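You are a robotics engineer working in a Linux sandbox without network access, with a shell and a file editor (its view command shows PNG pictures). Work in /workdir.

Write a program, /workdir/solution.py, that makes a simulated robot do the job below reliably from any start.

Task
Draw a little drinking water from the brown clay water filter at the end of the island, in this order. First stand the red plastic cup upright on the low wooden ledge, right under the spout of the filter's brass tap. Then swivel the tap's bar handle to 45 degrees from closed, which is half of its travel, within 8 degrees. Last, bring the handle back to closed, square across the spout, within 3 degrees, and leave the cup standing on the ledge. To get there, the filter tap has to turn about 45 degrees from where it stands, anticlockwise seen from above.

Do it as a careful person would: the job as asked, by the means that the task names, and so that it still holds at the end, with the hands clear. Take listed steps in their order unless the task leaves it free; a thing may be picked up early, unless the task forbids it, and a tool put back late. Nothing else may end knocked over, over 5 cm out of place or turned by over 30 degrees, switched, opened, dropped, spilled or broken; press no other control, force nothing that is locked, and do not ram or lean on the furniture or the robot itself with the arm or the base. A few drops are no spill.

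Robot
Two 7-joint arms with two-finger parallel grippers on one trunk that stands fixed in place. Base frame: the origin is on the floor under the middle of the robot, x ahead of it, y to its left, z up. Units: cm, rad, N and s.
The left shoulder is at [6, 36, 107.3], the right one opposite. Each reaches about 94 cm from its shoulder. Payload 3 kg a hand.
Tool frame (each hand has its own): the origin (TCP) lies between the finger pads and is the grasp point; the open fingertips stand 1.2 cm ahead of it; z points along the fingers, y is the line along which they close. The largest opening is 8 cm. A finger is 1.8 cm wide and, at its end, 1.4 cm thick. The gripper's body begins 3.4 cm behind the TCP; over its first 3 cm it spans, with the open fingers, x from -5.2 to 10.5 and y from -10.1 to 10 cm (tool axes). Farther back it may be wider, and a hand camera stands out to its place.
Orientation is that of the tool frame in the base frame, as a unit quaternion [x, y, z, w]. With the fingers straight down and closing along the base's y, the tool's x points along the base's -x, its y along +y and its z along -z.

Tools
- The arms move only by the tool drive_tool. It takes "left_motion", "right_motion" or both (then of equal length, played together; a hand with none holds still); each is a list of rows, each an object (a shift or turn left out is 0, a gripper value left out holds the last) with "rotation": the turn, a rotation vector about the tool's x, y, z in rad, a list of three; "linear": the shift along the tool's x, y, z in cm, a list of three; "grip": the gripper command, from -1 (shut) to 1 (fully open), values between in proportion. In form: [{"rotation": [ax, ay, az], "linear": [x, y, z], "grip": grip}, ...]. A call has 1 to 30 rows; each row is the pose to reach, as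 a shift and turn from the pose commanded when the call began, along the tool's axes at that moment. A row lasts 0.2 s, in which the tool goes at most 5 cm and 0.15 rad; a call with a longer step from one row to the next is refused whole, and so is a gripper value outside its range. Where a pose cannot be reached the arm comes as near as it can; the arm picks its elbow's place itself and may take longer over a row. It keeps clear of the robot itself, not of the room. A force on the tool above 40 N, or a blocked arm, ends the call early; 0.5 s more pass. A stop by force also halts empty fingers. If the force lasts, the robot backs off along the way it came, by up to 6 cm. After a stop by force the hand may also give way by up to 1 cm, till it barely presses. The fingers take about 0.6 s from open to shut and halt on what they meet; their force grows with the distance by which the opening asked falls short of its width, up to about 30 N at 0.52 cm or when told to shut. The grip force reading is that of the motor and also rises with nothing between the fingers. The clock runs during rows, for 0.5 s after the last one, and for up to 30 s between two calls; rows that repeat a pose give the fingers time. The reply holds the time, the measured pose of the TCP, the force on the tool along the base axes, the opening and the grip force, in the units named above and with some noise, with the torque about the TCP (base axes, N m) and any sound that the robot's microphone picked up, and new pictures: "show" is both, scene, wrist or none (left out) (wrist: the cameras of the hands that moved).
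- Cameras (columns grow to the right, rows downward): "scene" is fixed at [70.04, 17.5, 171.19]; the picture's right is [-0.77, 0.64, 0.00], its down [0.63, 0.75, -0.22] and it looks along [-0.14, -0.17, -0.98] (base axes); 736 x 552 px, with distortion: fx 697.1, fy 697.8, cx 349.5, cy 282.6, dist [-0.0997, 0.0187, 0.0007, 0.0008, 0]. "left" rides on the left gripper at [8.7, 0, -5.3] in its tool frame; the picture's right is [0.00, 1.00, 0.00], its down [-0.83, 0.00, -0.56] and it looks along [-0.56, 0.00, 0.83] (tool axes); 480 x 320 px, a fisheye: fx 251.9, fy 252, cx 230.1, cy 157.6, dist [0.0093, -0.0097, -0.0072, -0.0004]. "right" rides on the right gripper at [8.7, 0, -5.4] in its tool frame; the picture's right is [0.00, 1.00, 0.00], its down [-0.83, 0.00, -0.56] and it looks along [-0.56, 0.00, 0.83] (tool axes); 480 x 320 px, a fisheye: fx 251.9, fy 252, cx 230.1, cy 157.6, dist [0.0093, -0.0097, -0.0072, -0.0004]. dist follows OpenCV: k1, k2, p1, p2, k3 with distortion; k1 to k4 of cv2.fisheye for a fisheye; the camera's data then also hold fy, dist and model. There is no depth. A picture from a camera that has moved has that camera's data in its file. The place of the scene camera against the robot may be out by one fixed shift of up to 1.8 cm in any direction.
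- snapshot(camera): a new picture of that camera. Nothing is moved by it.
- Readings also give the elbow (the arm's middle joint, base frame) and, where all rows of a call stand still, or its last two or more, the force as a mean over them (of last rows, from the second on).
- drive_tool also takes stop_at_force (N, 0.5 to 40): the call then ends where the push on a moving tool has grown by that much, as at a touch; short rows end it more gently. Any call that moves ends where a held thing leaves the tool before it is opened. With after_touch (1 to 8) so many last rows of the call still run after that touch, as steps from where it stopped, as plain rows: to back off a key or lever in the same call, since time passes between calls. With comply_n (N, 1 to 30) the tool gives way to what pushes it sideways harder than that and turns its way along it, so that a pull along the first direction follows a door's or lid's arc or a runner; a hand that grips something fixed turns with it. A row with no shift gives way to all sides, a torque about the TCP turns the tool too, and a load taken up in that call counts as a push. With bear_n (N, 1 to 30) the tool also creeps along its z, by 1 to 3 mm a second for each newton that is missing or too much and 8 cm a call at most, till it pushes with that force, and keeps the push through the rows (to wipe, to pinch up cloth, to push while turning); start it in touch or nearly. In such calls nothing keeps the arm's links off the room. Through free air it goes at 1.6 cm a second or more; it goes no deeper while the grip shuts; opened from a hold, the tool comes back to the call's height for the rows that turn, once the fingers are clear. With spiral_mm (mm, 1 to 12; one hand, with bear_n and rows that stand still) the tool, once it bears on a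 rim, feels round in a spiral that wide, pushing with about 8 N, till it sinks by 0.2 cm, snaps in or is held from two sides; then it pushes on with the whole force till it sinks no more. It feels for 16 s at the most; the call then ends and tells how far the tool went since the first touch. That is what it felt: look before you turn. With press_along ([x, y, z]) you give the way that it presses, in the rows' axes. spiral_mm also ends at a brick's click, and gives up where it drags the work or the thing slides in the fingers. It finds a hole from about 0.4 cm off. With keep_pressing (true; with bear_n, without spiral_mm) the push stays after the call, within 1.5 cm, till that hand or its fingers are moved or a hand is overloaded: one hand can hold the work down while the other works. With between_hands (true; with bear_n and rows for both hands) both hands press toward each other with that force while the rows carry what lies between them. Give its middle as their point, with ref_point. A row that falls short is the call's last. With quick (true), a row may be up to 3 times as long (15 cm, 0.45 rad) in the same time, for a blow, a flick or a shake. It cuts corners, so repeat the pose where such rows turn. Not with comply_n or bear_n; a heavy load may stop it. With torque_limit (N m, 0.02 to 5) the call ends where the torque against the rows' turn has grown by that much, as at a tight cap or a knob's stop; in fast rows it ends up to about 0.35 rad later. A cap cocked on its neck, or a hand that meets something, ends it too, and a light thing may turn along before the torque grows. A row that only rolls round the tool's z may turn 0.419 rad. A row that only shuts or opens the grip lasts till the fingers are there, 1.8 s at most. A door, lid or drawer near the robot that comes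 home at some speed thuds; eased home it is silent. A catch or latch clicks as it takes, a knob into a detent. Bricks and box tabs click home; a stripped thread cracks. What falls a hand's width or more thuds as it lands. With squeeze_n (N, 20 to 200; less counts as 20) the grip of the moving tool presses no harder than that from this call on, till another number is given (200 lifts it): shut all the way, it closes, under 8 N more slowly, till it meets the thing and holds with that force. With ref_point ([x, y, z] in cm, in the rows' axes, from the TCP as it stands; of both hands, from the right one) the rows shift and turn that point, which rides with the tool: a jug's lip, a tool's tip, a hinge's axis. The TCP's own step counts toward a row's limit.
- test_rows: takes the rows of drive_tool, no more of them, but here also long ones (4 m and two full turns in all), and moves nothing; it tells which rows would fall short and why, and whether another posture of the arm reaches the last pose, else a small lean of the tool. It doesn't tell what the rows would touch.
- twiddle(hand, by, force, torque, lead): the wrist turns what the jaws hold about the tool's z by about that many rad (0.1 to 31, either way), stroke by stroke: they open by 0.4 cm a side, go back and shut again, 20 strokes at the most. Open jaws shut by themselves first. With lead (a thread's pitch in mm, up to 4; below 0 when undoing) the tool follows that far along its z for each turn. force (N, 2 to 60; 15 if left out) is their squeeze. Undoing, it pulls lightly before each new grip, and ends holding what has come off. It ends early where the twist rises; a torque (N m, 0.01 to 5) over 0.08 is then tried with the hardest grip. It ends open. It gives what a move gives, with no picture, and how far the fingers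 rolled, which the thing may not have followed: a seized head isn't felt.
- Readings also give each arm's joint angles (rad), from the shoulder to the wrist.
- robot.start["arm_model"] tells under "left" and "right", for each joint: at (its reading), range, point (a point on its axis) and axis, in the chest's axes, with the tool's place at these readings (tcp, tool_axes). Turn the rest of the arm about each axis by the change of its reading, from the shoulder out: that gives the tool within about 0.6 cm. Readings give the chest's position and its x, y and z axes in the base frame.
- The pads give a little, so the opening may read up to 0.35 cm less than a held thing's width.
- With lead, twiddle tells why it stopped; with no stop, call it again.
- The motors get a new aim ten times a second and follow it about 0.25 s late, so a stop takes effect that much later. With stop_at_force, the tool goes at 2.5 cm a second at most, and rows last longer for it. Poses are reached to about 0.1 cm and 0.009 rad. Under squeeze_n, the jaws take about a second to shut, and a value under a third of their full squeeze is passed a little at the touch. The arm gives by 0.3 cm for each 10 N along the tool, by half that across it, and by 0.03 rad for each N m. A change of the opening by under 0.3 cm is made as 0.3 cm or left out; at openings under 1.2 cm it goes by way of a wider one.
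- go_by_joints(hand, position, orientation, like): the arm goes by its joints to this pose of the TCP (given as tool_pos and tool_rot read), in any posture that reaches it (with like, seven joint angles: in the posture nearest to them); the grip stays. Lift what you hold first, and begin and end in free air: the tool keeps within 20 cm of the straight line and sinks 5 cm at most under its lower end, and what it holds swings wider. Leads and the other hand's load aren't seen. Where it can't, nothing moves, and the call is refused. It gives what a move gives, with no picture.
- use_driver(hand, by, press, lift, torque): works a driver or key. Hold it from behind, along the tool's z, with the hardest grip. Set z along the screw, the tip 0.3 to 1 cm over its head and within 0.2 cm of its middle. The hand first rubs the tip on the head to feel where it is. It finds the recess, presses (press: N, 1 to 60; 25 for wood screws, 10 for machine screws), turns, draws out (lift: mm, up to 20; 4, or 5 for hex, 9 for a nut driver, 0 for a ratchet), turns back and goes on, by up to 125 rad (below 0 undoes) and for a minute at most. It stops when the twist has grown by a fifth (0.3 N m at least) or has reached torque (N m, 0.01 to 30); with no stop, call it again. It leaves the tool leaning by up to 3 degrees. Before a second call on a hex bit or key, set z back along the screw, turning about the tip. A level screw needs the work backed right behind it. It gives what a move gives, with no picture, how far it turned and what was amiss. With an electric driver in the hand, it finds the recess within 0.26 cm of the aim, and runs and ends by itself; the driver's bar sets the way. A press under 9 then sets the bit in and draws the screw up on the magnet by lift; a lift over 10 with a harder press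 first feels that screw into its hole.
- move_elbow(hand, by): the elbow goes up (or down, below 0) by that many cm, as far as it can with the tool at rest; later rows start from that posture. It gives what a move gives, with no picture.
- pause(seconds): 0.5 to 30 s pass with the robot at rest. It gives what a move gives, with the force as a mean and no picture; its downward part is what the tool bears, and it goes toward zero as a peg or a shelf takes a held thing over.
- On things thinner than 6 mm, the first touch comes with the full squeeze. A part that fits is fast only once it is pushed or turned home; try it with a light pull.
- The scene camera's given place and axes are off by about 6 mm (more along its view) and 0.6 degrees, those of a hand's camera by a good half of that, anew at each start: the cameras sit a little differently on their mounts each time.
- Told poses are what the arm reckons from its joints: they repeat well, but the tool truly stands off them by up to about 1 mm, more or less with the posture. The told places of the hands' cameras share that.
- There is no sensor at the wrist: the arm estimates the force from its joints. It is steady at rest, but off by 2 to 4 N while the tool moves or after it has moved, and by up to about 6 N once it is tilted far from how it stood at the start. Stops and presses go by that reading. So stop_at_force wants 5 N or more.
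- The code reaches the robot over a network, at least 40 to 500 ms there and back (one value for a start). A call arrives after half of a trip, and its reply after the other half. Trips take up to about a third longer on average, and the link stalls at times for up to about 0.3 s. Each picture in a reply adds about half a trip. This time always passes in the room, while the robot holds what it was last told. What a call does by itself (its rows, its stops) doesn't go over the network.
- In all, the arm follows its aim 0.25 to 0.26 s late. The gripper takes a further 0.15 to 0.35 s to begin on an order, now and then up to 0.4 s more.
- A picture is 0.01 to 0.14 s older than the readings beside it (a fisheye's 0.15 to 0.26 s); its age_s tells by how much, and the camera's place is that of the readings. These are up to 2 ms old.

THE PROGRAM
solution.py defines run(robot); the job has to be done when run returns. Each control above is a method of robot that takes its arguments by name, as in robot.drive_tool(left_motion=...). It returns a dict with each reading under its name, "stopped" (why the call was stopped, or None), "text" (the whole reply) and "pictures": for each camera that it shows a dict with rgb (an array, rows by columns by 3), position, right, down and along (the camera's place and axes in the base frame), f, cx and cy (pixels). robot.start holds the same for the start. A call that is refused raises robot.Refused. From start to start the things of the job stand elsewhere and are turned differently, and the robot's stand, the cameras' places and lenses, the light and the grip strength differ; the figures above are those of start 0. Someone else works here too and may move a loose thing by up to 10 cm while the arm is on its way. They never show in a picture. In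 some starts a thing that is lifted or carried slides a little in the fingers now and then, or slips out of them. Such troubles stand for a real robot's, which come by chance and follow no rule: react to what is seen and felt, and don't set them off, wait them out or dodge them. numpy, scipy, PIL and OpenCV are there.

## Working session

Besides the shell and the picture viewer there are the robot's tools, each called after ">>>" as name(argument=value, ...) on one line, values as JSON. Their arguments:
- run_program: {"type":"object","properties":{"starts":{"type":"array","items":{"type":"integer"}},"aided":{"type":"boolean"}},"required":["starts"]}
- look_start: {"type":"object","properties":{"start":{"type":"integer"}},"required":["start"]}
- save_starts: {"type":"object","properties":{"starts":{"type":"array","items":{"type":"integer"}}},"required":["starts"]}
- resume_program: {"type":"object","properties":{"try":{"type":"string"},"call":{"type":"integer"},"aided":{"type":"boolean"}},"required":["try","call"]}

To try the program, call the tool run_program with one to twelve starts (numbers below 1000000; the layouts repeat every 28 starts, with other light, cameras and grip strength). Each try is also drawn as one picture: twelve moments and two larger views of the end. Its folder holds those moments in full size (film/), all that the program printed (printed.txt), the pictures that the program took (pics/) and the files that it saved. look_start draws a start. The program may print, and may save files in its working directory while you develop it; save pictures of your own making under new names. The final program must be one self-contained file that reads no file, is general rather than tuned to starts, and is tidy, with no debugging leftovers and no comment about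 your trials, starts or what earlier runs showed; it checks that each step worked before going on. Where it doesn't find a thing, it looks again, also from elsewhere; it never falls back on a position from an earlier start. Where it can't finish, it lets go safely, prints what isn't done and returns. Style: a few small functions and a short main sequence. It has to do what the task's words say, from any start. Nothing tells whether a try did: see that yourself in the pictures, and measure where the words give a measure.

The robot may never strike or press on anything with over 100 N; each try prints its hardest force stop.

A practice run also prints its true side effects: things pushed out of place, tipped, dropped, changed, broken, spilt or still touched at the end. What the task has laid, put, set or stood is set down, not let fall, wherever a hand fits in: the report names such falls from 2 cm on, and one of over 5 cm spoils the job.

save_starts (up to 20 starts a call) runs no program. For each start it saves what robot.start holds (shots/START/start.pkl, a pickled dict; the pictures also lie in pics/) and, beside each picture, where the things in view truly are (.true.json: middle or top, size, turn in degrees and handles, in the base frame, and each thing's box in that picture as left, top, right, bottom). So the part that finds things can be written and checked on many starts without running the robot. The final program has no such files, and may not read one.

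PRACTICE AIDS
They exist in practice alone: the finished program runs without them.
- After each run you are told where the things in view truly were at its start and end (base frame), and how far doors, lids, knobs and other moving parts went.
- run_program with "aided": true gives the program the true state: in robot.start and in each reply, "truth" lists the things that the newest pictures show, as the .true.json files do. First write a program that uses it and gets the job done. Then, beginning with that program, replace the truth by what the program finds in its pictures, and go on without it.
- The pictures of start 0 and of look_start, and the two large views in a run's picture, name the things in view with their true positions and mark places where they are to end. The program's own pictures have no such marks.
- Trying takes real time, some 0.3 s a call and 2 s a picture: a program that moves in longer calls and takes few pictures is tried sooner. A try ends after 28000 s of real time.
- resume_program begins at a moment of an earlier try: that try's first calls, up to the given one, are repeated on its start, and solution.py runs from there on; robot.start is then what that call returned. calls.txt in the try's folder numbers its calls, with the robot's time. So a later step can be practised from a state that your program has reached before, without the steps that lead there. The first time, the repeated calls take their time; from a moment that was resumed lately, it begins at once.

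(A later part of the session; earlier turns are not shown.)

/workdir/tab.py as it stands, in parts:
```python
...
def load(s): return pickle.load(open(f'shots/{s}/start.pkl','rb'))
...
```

```bash
cd /workdir && cat solution.py
```

```text
"""Draw a little water from the clay filter: cup under the spout, tap half open, tap shut.

Things are found by fitting their known shapes to colour masks of the pictures. Places are
given in the tap's frame (cm, degrees): origin in the middle of the bar handle, x toward the
filter, y to the left, z up.
"""
import cv2
import numpy as np
from scipy.ndimage import map_coordinates
from scipy.spatial.transform import Rotation

UP = np.array([0.0, 0.0, 1.0])


class Mishap(Exception):
    """A step did not work."""


# ---------------------------------------------------------------- shapes

def grid(*axes):
    """All combinations of the given values, one to a row."""
    return np.stack(np.meshgrid(*axes, indexing="ij"), -1).reshape(-1, len(axes))


def rod(start, end, radius, end_radius=None):
    """Corner points of a cylinder or cone between two points."""
    angles = np.linspace(0, 2 * np.pi, 20, endpoint=False)
    axis = Rotation.align_vectors([np.subtract(end, start)], [UP])[0]
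    ring = axis.apply(np.c_[np.cos(angles), np.sin(angles), 0 * angles])
    return np.r_[start + radius * ring, end + (end_radius or radius) * ring]


def turned(points, degrees):
    """Points turned anticlockwise about the vertical."""
    return Rotation.from_euler("z", degrees, degrees=True).apply(points)


def to_base(points, tap):
    """From the tap's frame to the base frame; tap is its pose: x, y, z, heading."""
    return turned(points, tap[3]) + tap[:3]


def from_base(points, tap):
    return turned(points - tap[:3], -tap[3])


def attitude(heading, pitch):
    """Tool orientation with the camera above the fingers, which point to a heading and dip by a pitch."""
    return Rotation.from_euler("ZYZ", [heading, 90 + pitch, 180], degrees=True)


BAR = grid([-0.38, 0.38], [-3, 3], [-0.8, 0.8])
SPOUT = np.array([(0, 0, -3.8), (-2.6, 0, -3.8), (-3.25, 0, -4.05), (-3.5, 0, -4.7), (-3.5, 0, -7)])
VALVE = [rod((0, 0, -2.2), (0, 0, 0), 0.5), rod((0, 0, -4.9), (0, 0, -2.1), 1.03),
         rod((0, 0, -3.8), (1.9, 0, -3.8), 0.55)] + [rod(a, b, 0.65) for a, b in zip(SPOUT, SPOUT[1:])]
POT = np.concatenate([rod((15, 0, z), (15, 0, z + 14), 9.5)[::2] for z in (0, 15)])
CUP = rod((0, 0, 0), (0, 0, 9.5), 2.95, 3.8)
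FINGER = np.array([(4.85, -0.63), (4.85, 0.87), (5.35, 0.87), (5.35, -0.66), (6.6, -2.28), (6.6, -3.0)])

TAP_HEIGHT = 73.8            # of the bar handle over the floor
COUNTER, LEDGE = 17.7, -21.2
UNDER_SPOUT = np.array([SPOUT[-1, 0], 0, LEDGE])
GRASP_HEIGHT = 6.6           # over the cup's foot: keeps the gripper's body off what the cup stands on
LIFT = 2.6                   # clears low things on the counter, and keeps the rim under the spout
WIDE, CUP_GAPS = 8.0, (5.5, 7.8)
FREE_AIR = -13               # up to this x the hand and the cup are clear of the filter and the counter
COUNTER_HEADING, LEDGE_HEADING = -12, -22
FORK_HEADING, FORK_PITCH, FORK_GAP = -45, 10, 4.0
HALF_OPEN = 45

# Vantages in the free air before the filter: place, heading, pitch.
OVERVIEW = ((-16, 16, 46), -35, 20)
ABOVE_TAP = ((-15, 9, 14), -30, 20)
BEFORE_TAP = ((-15, 5, 1.5), LEDGE_HEADING, 0)
BESIDE_TAP = ((-9, 9, 4), FORK_HEADING, FORK_PITCH)
BEFORE_COUNTER = ((FREE_AIR, 28, 27), COUNTER_HEADING, 0)
ABOVE_COUNTER = ((FREE_AIR, 28, 42), COUNTER_HEADING, 15)


def tap_parts(tap, angle=0):
    return [to_base(part, tap) for part in VALVE + [turned(BAR, angle)]]


# ---------------------------------------------------------------- seeing

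def colour_masks(rgb):
    """Soft masks of brass, clay and the cup's red, by a tint that light and shade leave alone."""
    red, green, blue = np.log(cv2.GaussianBlur(rgb.astype(np.float32), (0, 0), 0.7) + 8).transpose(2, 0, 1)
    tint = 2 * green - red - blue
    tint = (tint - np.median(tint)) * (red - blue > 0.3)
    ramps = {"brass": (tint - 0.15) / 0.3, "red": (-tint - 0.45) / 0.3,
             "clay": (-tint - 0.05) / 0.12 * (tint > -0.6)}
    disc = cv2.getStructuringElement(cv2.MORPH_ELLIPSE, (5, 5))
    masks = {name: cv2.morphologyEx(ramp.clip(0, 1), cv2.MORPH_CLOSE, disc) for name, ramp in ramps.items()}
    outlines, _ = cv2.findContours(np.uint8(masks["red"] > 0.5), cv2.RETR_EXTERNAL, cv2.CHAIN_APPROX_SIMPLE)
    for outline in outlines:
        cv2.fillConvexPoly(masks["red"], cv2.convexHull(outline), 1)
    return masks


class View:
    """A picture's colour masks with the geometry of its camera."""

    def __init__(self, picture, shift=(0, 0, 0)):
        self.picture = picture
        self.axes = np.array([picture["right"], picture["down"], picture["along"]])
        self.eye = picture["position"] + np.dot(shift, self.axes)
        self.masks = colour_masks(picture["rgb"])

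    def project(self, points):
        lens, k = self.picture, self.picture["dist"]
        x, y, z = np.moveaxis((points - self.eye) @ self.axes.T, -1, 0)
        off_axis = np.hypot(x, y) + 1e-9
        angle = np.arctan2(off_axis, z)
        if lens["model"] == "fisheye":
            radius, terms = np.minimum(angle, 1.35), [k[3], k[2], k[1], k[0], 1]
        else:
            radius, terms = np.tan(np.minimum(angle, 0.8)), [k[4], k[1], k[0], 1]
        scale = radius * np.polyval(terms, radius ** 2) / off_axis
        return np.stack([lens["f"] * scale * x + lens["cx"], lens["fy"] * scale * y + lens["cy"]], -1)

    def sample(self, image, points):
        column, row = np.moveaxis(self.project(points), -1, 0)
        return map_coordinates(image, [row, column], order=1)

    def spots(self, colour, height, smallest, largest):
        """Middles of the patches of a colour, taken to lie at a height, with areas (cm2) in a range."""
        cell = 0.4
        steps = np.arange(-110, 110, cell)
        plane = grid(steps + self.eye[0], steps + self.eye[1], [height]).reshape(len(steps), -1, 3)
        _, _, stats, middles = cv2.connectedComponentsWithStats(
            np.uint8(self.sample(self.masks[colour], plane) > 0.5))
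        return [plane[int(row), int(column)] for (column, row), cells in zip(middles, stats[:, 4])
                if smallest < cells * cell ** 2 < largest]

    def window(self, parts):
        """The pixel box round some parts: left, top, right, bottom."""
        pixels = self.project(np.concatenate(parts))
        size = np.array(self.picture["rgb"].shape[1::-1])
        low = np.clip(pixels.min(0) - 20, 0, size - 2)
        return np.r_[low, np.clip(pixels.max(0) + 20, low + 2, size)].astype(int)

    def compare(self, colour, parts, window):
        """The silhouette of convex parts and the mask of a colour, both within a window."""
        left, top, right, bottom = window
        fine = np.zeros((3 * (bottom - top), 3 * (right - left)), np.uint8)
        for part in parts:
            corners = 16 * (3 * (self.project(part) - (left, top)) + 1)
            cv2.fillConvexPoly(fine, cv2.convexHull(corners.astype(np.int32)), 255, shift=4)
        drawn = cv2.resize(fine, (right - left, bottom - top), interpolation=cv2.INTER_AREA) / 255
        return drawn, self.masks[colour][top:bottom, left:right]


def fit(views, colour, shape, guess, steps):
    """Adjust shape()'s parameters till its silhouette covers a colour; gives them and the overlap (0 to 1)."""
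    def pairs(trial):
        parts = shape(trial)
        return [view.compare(colour, parts, window) for view, window in zip(views, windows)]

    def misfit(trial):
        return np.concatenate([cv2.GaussianBlur(a - b, (0, 0), blur).ravel() for a, b in pairs(trial)])

    values = np.array(guess, float)
    for blur in (8, 4, 2, 1):
        windows = [view.window(shape(values)) for view in views]
        for _ in range(5):
            slopes = np.array([misfit(values + step) - misfit(values - step) for step in np.diag(steps)]) / 2
            change = np.linalg.solve(slopes @ slopes.T + 1e-4 * np.eye(len(steps)), slopes @ misfit(values))
            values -= change.clip(-10, 10) * steps
            if abs(change).max() < 0.1:
                break
    return values, min(np.minimum(a, b).sum() / (np.maximum(a, b).sum() + 1) for a, b in pairs(values))


def camera_shift(picture, position, rotation):
    """A score, and how far a hand camera sits off its told place, from the open fingers' white edges."""
    edges, inward = [], []
    for start, end in zip(FINGER, FINGER[1:]):
        length = np.linalg.norm(end - start)
        dy, dz = (end - start) / length
        for y, z in start + np.outer(np.arange(0.1, length - 0.05, 0.1), (dy, dz)):
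            edges += [(1.0, y, z), (1.0, -y, z)]
            inward += [(0, dz, -dy), (0, -dz, -dy)]
    edges, inward = position + rotation.apply(edges), 0.08 * rotation.apply(inward)
    view, shift = View(picture), np.zeros(3)
    white = cv2.GaussianBlur(np.log(picture["rgb"].min(2) + 20.0), (0, 0), 1)
    for step, count in ((0.1, 13), (0.02, 5)):
        trials = shift + step * grid(*[np.arange(-count, count + 1)] * 3)
        points = edges - (trials @ view.axes)[:, None]
        contrast = view.sample(white, points + inward) - view.sample(white, points - inward)
        scores = np.tanh(contrast / 0.7).mean(1)
        shift = trials[scores.argmax()]
    return scores.max(), shift


def spot_tap(views):
    """The tap's rough pose, as a brass T with the clay pot behind it, or None."""
    headings, offsets = np.arange(-180, 180, 4), np.arange(-3, 3.1, 0.5)
    skeleton = np.r_[grid([0], np.linspace(-2.7, 2.7, 6), [0]), SPOUT]
    tap, pot = (np.array([turned(points, heading) for heading in headings]) for points in (skeleton, POT))
    best, pose = 0.35, None
    for view in views:
        brass = cv2.GaussianBlur(view.masks["brass"], (0, 0), 1)
        for spot in view.spots("brass", TAP_HEIGHT - 2, 3, 70):
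            places = spot + grid(offsets, offsets, [2])[:, None, None]
            scores = view.sample(brass, places + tap).mean(2) * view.sample(view.masks["clay"], places + pot).mean(2)
            i, j = np.unravel_index(scores.argmax(), scores.shape)
            if scores[i, j] > best:
                best, pose = scores[i, j], np.r_[places[i, 0, 0], headings[j]]
    return pose


def standing_cup(hand):
    """The foot of the red cup, if it is seen upright near by on the counter or the ledge, else None."""
    view, best, foot = hand.look(), 0.8, None
    for level, within in ((COUNTER, 45), (LEDGE, 13)):
        for spot in view.spots("red", hand.tap[2] + level + 5, 25, 600):
            place, overlap = fit([view], "red", lambda xy: [to_base(CUP + (*xy, level), hand.tap)],
                                 from_base(spot, hand.tap)[:2], (0.1, 0.1))
            if overlap > best and np.hypot(*place) < within:
                best, foot = overlap, np.r_[place, level]
    return foot


def cup_in_hand(hand):
    """The foot of the cup that is between the fingers."""
    foot, overlap = fit([hand.look()], "red", lambda xyz: [to_base(CUP + xyz, hand.tap)],
                        hand.place() - GRASP_HEIGHT * UP, (0.05, 0.05, 0.05))
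    if overlap < 0.6 or hand.read("finger_gap") < CUP_GAPS[0]:
        raise Mishap("the cup is not between the fingers")
    return foot


def bar_angle(hand, guess):
    """How far the bar handle stands from closed."""
    found, overlap = fit([hand.look()], "brass", lambda v: tap_parts(hand.tap + (v[1], v[2], 0, 0), v[0]),
                         (guess, 0, 0), (1.5, 0.08, 0.08))
    if overlap < 0.5:
        raise Mishap("the tap's handle cannot be made out")
    return found[0]


# ---------------------------------------------------------------- moving

class Hand:
    """One arm with its camera. Once tap is set, it takes places in the tap's frame."""

    def __init__(self, robot, side):
        self.robot, self.side, self.reading = robot, side, robot.start
        self.sign = 1 if side == "left" else -1
        self.rest_joints = self.read("joint angles")
        self.shift_score, self.shift = 0, np.zeros(3)
        self.tap, self.closed_angle = None, 0

    def read(self, name):
        return self.reading[f"{self.side}_{name}"]

    def pose(self):
        return np.array(self.read("tool_pos")), Rotation.from_quat(self.read("tool_rot"))

    def place(self):
        return from_base(self.pose()[0], self.tap)

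    def holds_cup(self):
        return CUP_GAPS[0] < self.read("finger_gap") < CUP_GAPS[1]

    def play(self, rows, **options):
        self.reading = self.robot.drive_tool(**{f"{self.side}_motion": rows}, **options)

    def grip(self, gap):
        self.play([{"grip": 2 * gap / WIDE - 1}] * 2, squeeze_n=20)

    def look(self):
        """A picture taken at rest; the camera is set against the open fingers till that is sure."""
        self.play([{"linear": [0, 0, 0]}], show="wrist")
        picture = self.reading["pictures"][self.side]
        if self.shift_score < 0.65 and self.read("finger_gap") > WIDE - 0.1:
            score, shift = camera_shift(picture, *self.pose())
            if score > self.shift_score:
                self.shift_score, self.shift = score, shift
        return View(picture, self.shift)

    def confirm(self, goal, goal_rotation):
        position, rotation = self.pose()
        missed = np.linalg.norm(goal - position) > 1 or (goal_rotation * rotation.inv()).magnitude() > 0.07
        if self.reading["stopped"] or missed:
            raise Mishap(self.reading["stopped"] or "the hand fell short of a pose")

    def drive(self, goal, goal_rotation, step=3.0, to_touch=False, **options):
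        """Go straight to a pose of the base frame, which has to be reached unless a touch is sought."""
        position, rotation = self.pose()
        shift, turn = rotation.inv().apply(goal - position), (rotation.inv() * goal_rotation).as_rotvec()
        count = int(np.clip(np.ceil(max(np.linalg.norm(shift) / step, np.linalg.norm(turn) / 0.12)), 1, 30))
        self.play([{"linear": (shift * part).tolist(), "rotation": (turn * part).tolist()}
                   for part in np.arange(1, count + 1) / count], **options)
        if not to_touch:
            self.confirm(goal, goal_rotation)

    def swing(self, goal, goal_rotation, like):
        """Go by the joints, high above everything, into a posture near the given one."""
        self.reading = self.robot.go_by_joints(hand=self.side, position=[float(x) for x in goal],
                                               orientation=goal_rotation.as_quat().tolist(), like=list(like))
        self.confirm(goal, goal_rotation)

    def move(self, place, heading, pitch=0, **options):
        self.drive(to_base(place, self.tap), attitude(self.tap[3] + heading, pitch), **options)

    def nudge(self, shift, **options):
        position, rotation = self.pose()
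        self.drive(position + turned(shift, self.tap[3]), rotation, **options)

    def withdraw(self):
        """Back straight out into the free air before the filter and the counter."""
        ahead = turned(self.pose()[1].apply(UP), -self.tap[3]) * (1, 1, 0)
        depth = self.place()[0] - FREE_AIR
        if depth > 1:
            self.nudge(-ahead * depth / max(ahead[0], 0.5), step=0.6)


def face_filter(hand):
    """Swing to the overview with the elbow up and in line between the shoulder and the wrist."""
    place, heading, pitch = OVERVIEW
    position, rotation = to_base(place, hand.tap), attitude(hand.tap[3] + heading, pitch)
    x, y, _ = position - 20 * rotation.apply(UP) - (6, 36 * hand.sign, 0)
    bearing = np.arctan2(y, x)
    bend = (bearing - np.radians(hand.tap[3] + heading)) % (2 * np.pi)
    hand.swing(position, rotation, [-hand.sign * bearing, 0.3, 0, 2.1, hand.sign * (np.pi - bend), 1.3, 0])


def persist(step, hand, *arguments, tries=3):
    """Do a step; where it goes wrong, back out, open empty fingers and begin it again."""
    for tries_left in reversed(range(tries)):
        try:
            return step(hand, *arguments)
        except Mishap:
            hand.withdraw()
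            if not hand.holds_cup():
                hand.grip(WIDE)
            if not tries_left:
                raise


# ---------------------------------------------------------------- the filter

def find_filter(robot):
    """Survey from high up; gives the hand on the better side, facing the filter."""
    hands = [Hand(robot, "left"), Hand(robot, "right")]
    for hand in hands:
        position, rotation = hand.pose()
        hand.drive(np.r_[position[:2], 130], rotation)
    for x, y in ((45, 40), (32, 55), (45, 25)):
        for hand in hands:
            hand.swing(np.array([x, hand.sign * y, 135]), attitude(180, 60), hand.rest_joints)
        scene = View(robot.snapshot(camera="scene")["pictures"]["scene"])
        tap = spot_tap([scene] + [hand.look() for hand in hands])
        if tap is not None:
            hand = hands[0] if to_base(OVERVIEW[0], tap)[1] > 0 else hands[1]
            hand.tap = tap
            face_filter(hand)
            hand.tap = spot_tap([hand.look()])
            if hand.tap is not None:
                return hand
    raise Mishap("the filter's tap is not seen")


def measure_tap(hand):
    """Fix the tap's frame from three close views that agree, and note how the closed handle looks."""
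    views = []
    for vantage in (ABOVE_TAP, BEFORE_TAP, BESIDE_TAP):
        hand.move(*vantage)
        views.append(hand.look())
        tap, overlap = fit(views, "brass", tap_parts, hand.tap, (0.08, 0.08, 0.08, 1.5))
        if overlap < 0.55:
            raise Mishap("the tap does not look as it should")
        hand.tap = tap
    if hand.shift_score < 0.4:
        raise Mishap("the hand's camera does not make out the fingers")
    hand.closed_angle = bar_angle(hand, 0)


# ---------------------------------------------------------------- the cup

def find_cup(hand):
    for vantage in (BEFORE_TAP, BEFORE_COUNTER, ABOVE_COUNTER, OVERVIEW):
        hand.move(*vantage)
        foot = standing_cup(hand)
        if foot is not None:
            return foot
    raise Mishap("the red cup is not seen standing on the counter or the ledge")


def is_under_spout(foot):
    return np.linalg.norm(foot - UNDER_SPOUT) < 1


def check_cup(hand):
    if not is_under_spout(find_cup(hand)):
        raise Mishap("the cup does not stand under the spout")


def way_in(hand, foot):
    """Go before the level that a cup's foot is on; gives the heading and the direction to reach it by."""
    place, heading, _ = BEFORE_COUNTER if foot[2] > 0 else BEFORE_TAP
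    hand.move(place, heading, step=2.5)
    return heading, turned((1, 0, 0), heading)


def reach_cup(hand, foot):
    """Bring the open fingers round the cup, looking anew on the way; gives where it stands by then."""
    heading, ahead = way_in(hand, foot)
    for _ in range(8):
        grasp = foot + GRASP_HEIGHT * UP
        standoff = max(8, (grasp - hand.place()) @ ahead - 5)
        hand.move(grasp - standoff * ahead, heading)
        before, foot = foot, standing_cup(hand)
        if foot is None:
            raise Mishap("the cup went out of sight")
        if standoff == 8 and np.linalg.norm(foot - before) < 0.7:
            grasp = foot + GRASP_HEIGHT * UP
            hand.move(grasp - 5.5 * ahead, heading)
            hand.move(grasp - 0.1 * ahead, heading, step=0.5, stop_at_force=10)
            if np.linalg.norm(cup_in_hand(hand) - foot) < 1.2:
                return foot
            break
    raise Mishap("the cup does not stay put")


def lift_cup(hand, foot):
    """Grip the cup and bring it out; one that stays behind in the fingers is set down again."""
    hand.grip(0)
    if not hand.holds_cup():
        raise Mishap("the fingers missed the cup")
    hand.nudge(LIFT * UP, step=1)
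    if np.linalg.norm(cup_in_hand(hand) - foot - LIFT * UP) > 1.5:
        lower_cup(hand, foot)
        raise Mishap("the cup slid in the fingers")
    hand.withdraw()


def lower_cup(hand, spot):
    """Lower the held cup onto a spot, or as near as the gripper's body allows, let go and back out."""
    foot = cup_in_hand(hand)
    for slack in (0.6, 0.6, 0.6, 3):
        hand.nudge(spot - foot - 0.7 * UP, step=0.2, to_touch=True, stop_at_force=5)
        foot = cup_in_hand(hand)
        if foot[2] - spot[2] < slack:
            hand.grip(WIDE)
            hand.withdraw()
            return
    raise Mishap("the cup does not come down on its place")


def set_cup(hand, spot):
    """Carry the held cup to a spot, allowing for how it sits in the fingers, and stand it there."""
    heading, ahead = way_in(hand, spot)
    for standoff, step in ((12, 2), (0, 1)):
        foot = cup_in_hand(hand)
        hand.move(hand.place() - foot + spot + LIFT * UP - standoff * ahead, heading, step=step)
    lower_cup(hand, spot)


def stand_cup(hand):
    """Fetch the cup to under the spout; if it cannot be stood there, it goes back to where it was."""
    foot = find_cup(hand)
    if is_under_spout(foot):
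        return
    foot = reach_cup(hand, foot)
    try:
        lift_cup(hand, foot)
        persist(set_cup, hand, UNDER_SPOUT, tries=2)
    finally:
        if hand.holds_cup():
            hand.withdraw()
            set_cup(hand, foot)
    check_cup(hand)


# ---------------------------------------------------------------- the handle

def push_place(angle, side):
    """Where the hand is when its left (side 1) or right (side -1) finger touches the bar at an angle."""
    reach, setback = (3.1, 0.3) if side > 0 else (2.4, 1.2)
    return turned((0.5 * side, reach, 0.2), angle) - turned((setback, side * FORK_GAP / 2, 0), FORK_HEADING)


def fork_bar(hand):
    """Slide the half-open fingers round the bar's near end."""
    hand.move(*BESIDE_TAP)
    hand.grip(FORK_GAP)
    entry = push_place(bar_angle(hand, HALF_OPEN / 2), 1) + turned((-0.2, 0.65, 0), FORK_HEADING)
    hand.move(entry - turned((4, 0, 0), FORK_HEADING), FORK_HEADING, FORK_PITCH)
    hand.move(entry, FORK_HEADING, FORK_PITCH, step=0.5, stop_at_force=12)


def open_tap(hand):
    """Push the forked bar round to half open in shrinking strides, measuring it after each."""
    aim = 0.55 * HALF_OPEN
    hand.move(push_place(aim, 1), FORK_HEADING, FORK_PITCH, step=0.3)
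    for _ in range(7):
        rest = HALF_OPEN - bar_angle(hand, aim)
        if rest < 2.5:
            break
        stride = rest - 1 if rest < 9 else 0.65 * rest
        hand.nudge(push_place(aim + stride, 1) - push_place(aim, 1), step=0.2)
        aim += stride
    if abs(rest) > 6:
        raise Mishap(f"the handle went to {HALF_OPEN - rest:.0f} degrees")
    hand.robot.pause(seconds=1)


def shut_tap(hand):
    """Push the forked bar back till its stop is felt, then draw back and see that it is square."""
    for force in (7, 14, 22):
        hand.move(push_place(14, -1), FORK_HEADING, FORK_PITCH, step=0.4)
        hand.move(push_place(-10, -1), FORK_HEADING, FORK_PITCH, step=0.07, to_touch=True, stop_at_force=force)
        hand.move(*BESIDE_TAP, step=1.5)
        if abs(bar_angle(hand, 0) - hand.closed_angle) < 1.5:
            return
        fork_bar(hand)
    raise Mishap("the handle does not go back to closed")


def draw_water(hand):
    fork_bar(hand)
    try:
        open_tap(hand)
    finally:
        shut_tap(hand)
    hand.grip(WIDE)


def run(robot):
    steps = [(measure_tap, "find the tap"),
             (stand_cup, "stand the cup under the spout"),
             (draw_water, "open the tap halfway and shut it again"),
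             (check_cup, "leave the cup standing on the ledge")]
    try:
        hand = find_filter(robot)
        while steps:
            persist(steps[0][0], hand)
            del steps[0]
        print("Done: the cup stands under the spout, and the tap was half open and is shut again.")
    except (Mishap, robot.Refused) as trouble:
        print(f"Not done: {'; '.join(name for _, name in steps)} ({trouble}).")
```

View /workdir/runs/028_start5606/film.png

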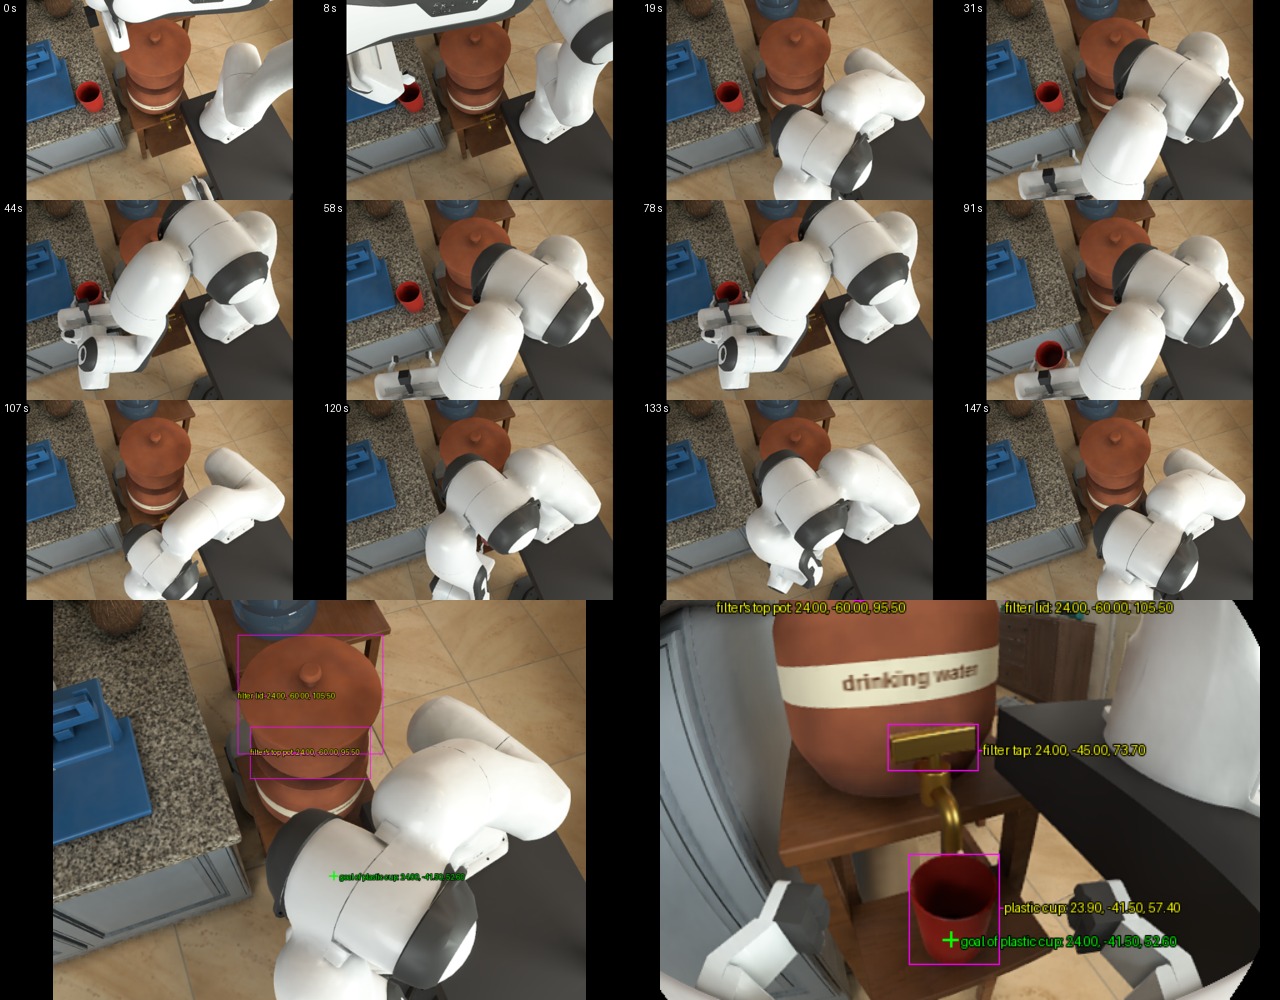

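```bash
cd /workdir && ls runs/028_start5606/pics | grep png | tr '\n' ' '; ls runs/028_start5606/film
```

```text
000_left.png 000_right.png 000_scene.png 006_scene.png 007_left.png 008_right.png 011_right.png 013_right.png 016_right.png 018_right.png 019_right.png 022_right.png 024_right.png 028_right.png 030_right.png 032_right.png 036_right.png 040_right.png 041_right.png 043_right.png 050_right.png 053_right.png 056_right.png 058_right.png 061_right.png 065_right.png 069_right.png 073_right.png 076_right.png 078_right.png 081_right.png 086_right.png 090_right.png 095_right.png 097_right.png 099_right.png 106_right.png 109_right.png 00_0s.png
01_8s.png
02_19s.png
03_31s.png
04_44s.png
05_58s.png
06_78s.png
07_91s.png
08_107s.png
09_120s.png
10_133s.png
11_147s.png
```

```bash
cd /workdir && python3 -c "
from PIL import Image, ImageDraw
import json
ns=['036','040','041','043','050','053','073','076','078']
ns=['036','040','043','050','053','056','069','073','076']
W=Image.new('RGB',(1440,960))
for i,n in enumerate(ns):
    im=Image.open(f'runs/028_start5606/pics/{n}_right.png').convert('RGB')
    d=json.load(open(f'runs/028_start5606/pics/{n}_right.json'))
    ImageDraw.Draw(im).text((5,5),n+' '+str([round(x,1) for x in d['position']]),fill='yellow')
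    W.paste(im,(480*(i%3),320*(i//3)))
W.save('m5606.png')
for n in ['028','030','032','036','040','041','043','050','053','056','058','061','065','069','073','076','078']:
    d=json.load(open(f'runs/028_start5606/pics/{n}_right.json')); print(n,[round(x,2) for x in d['position']])
"
```

```text
028 [53.08, -31.68, 106.7]
030 [52.0, -36.55, 106.66]
032 [51.58, -38.47, 106.64]
036 [50.04, -46.17, 106.71]
040 [50.05, -46.19, 109.34]
041 [50.05, -46.19, 109.33]
043 [50.03, -46.18, 109.06]
050 [30.79, -24.95, 83.86]
053 [53.01, -26.46, 109.3]
056 [53.0, -31.68, 106.7]
058 [52.02, -36.57, 106.61]
061 [51.69, -38.51, 106.62]
065 [49.95, -46.34, 106.67]
069 [49.99, -46.27, 109.16]
073 [30.73, -24.83, 83.99]
076 [30.43, -25.09, 70.3]
078 [26.01, -36.21, 70.34]
```

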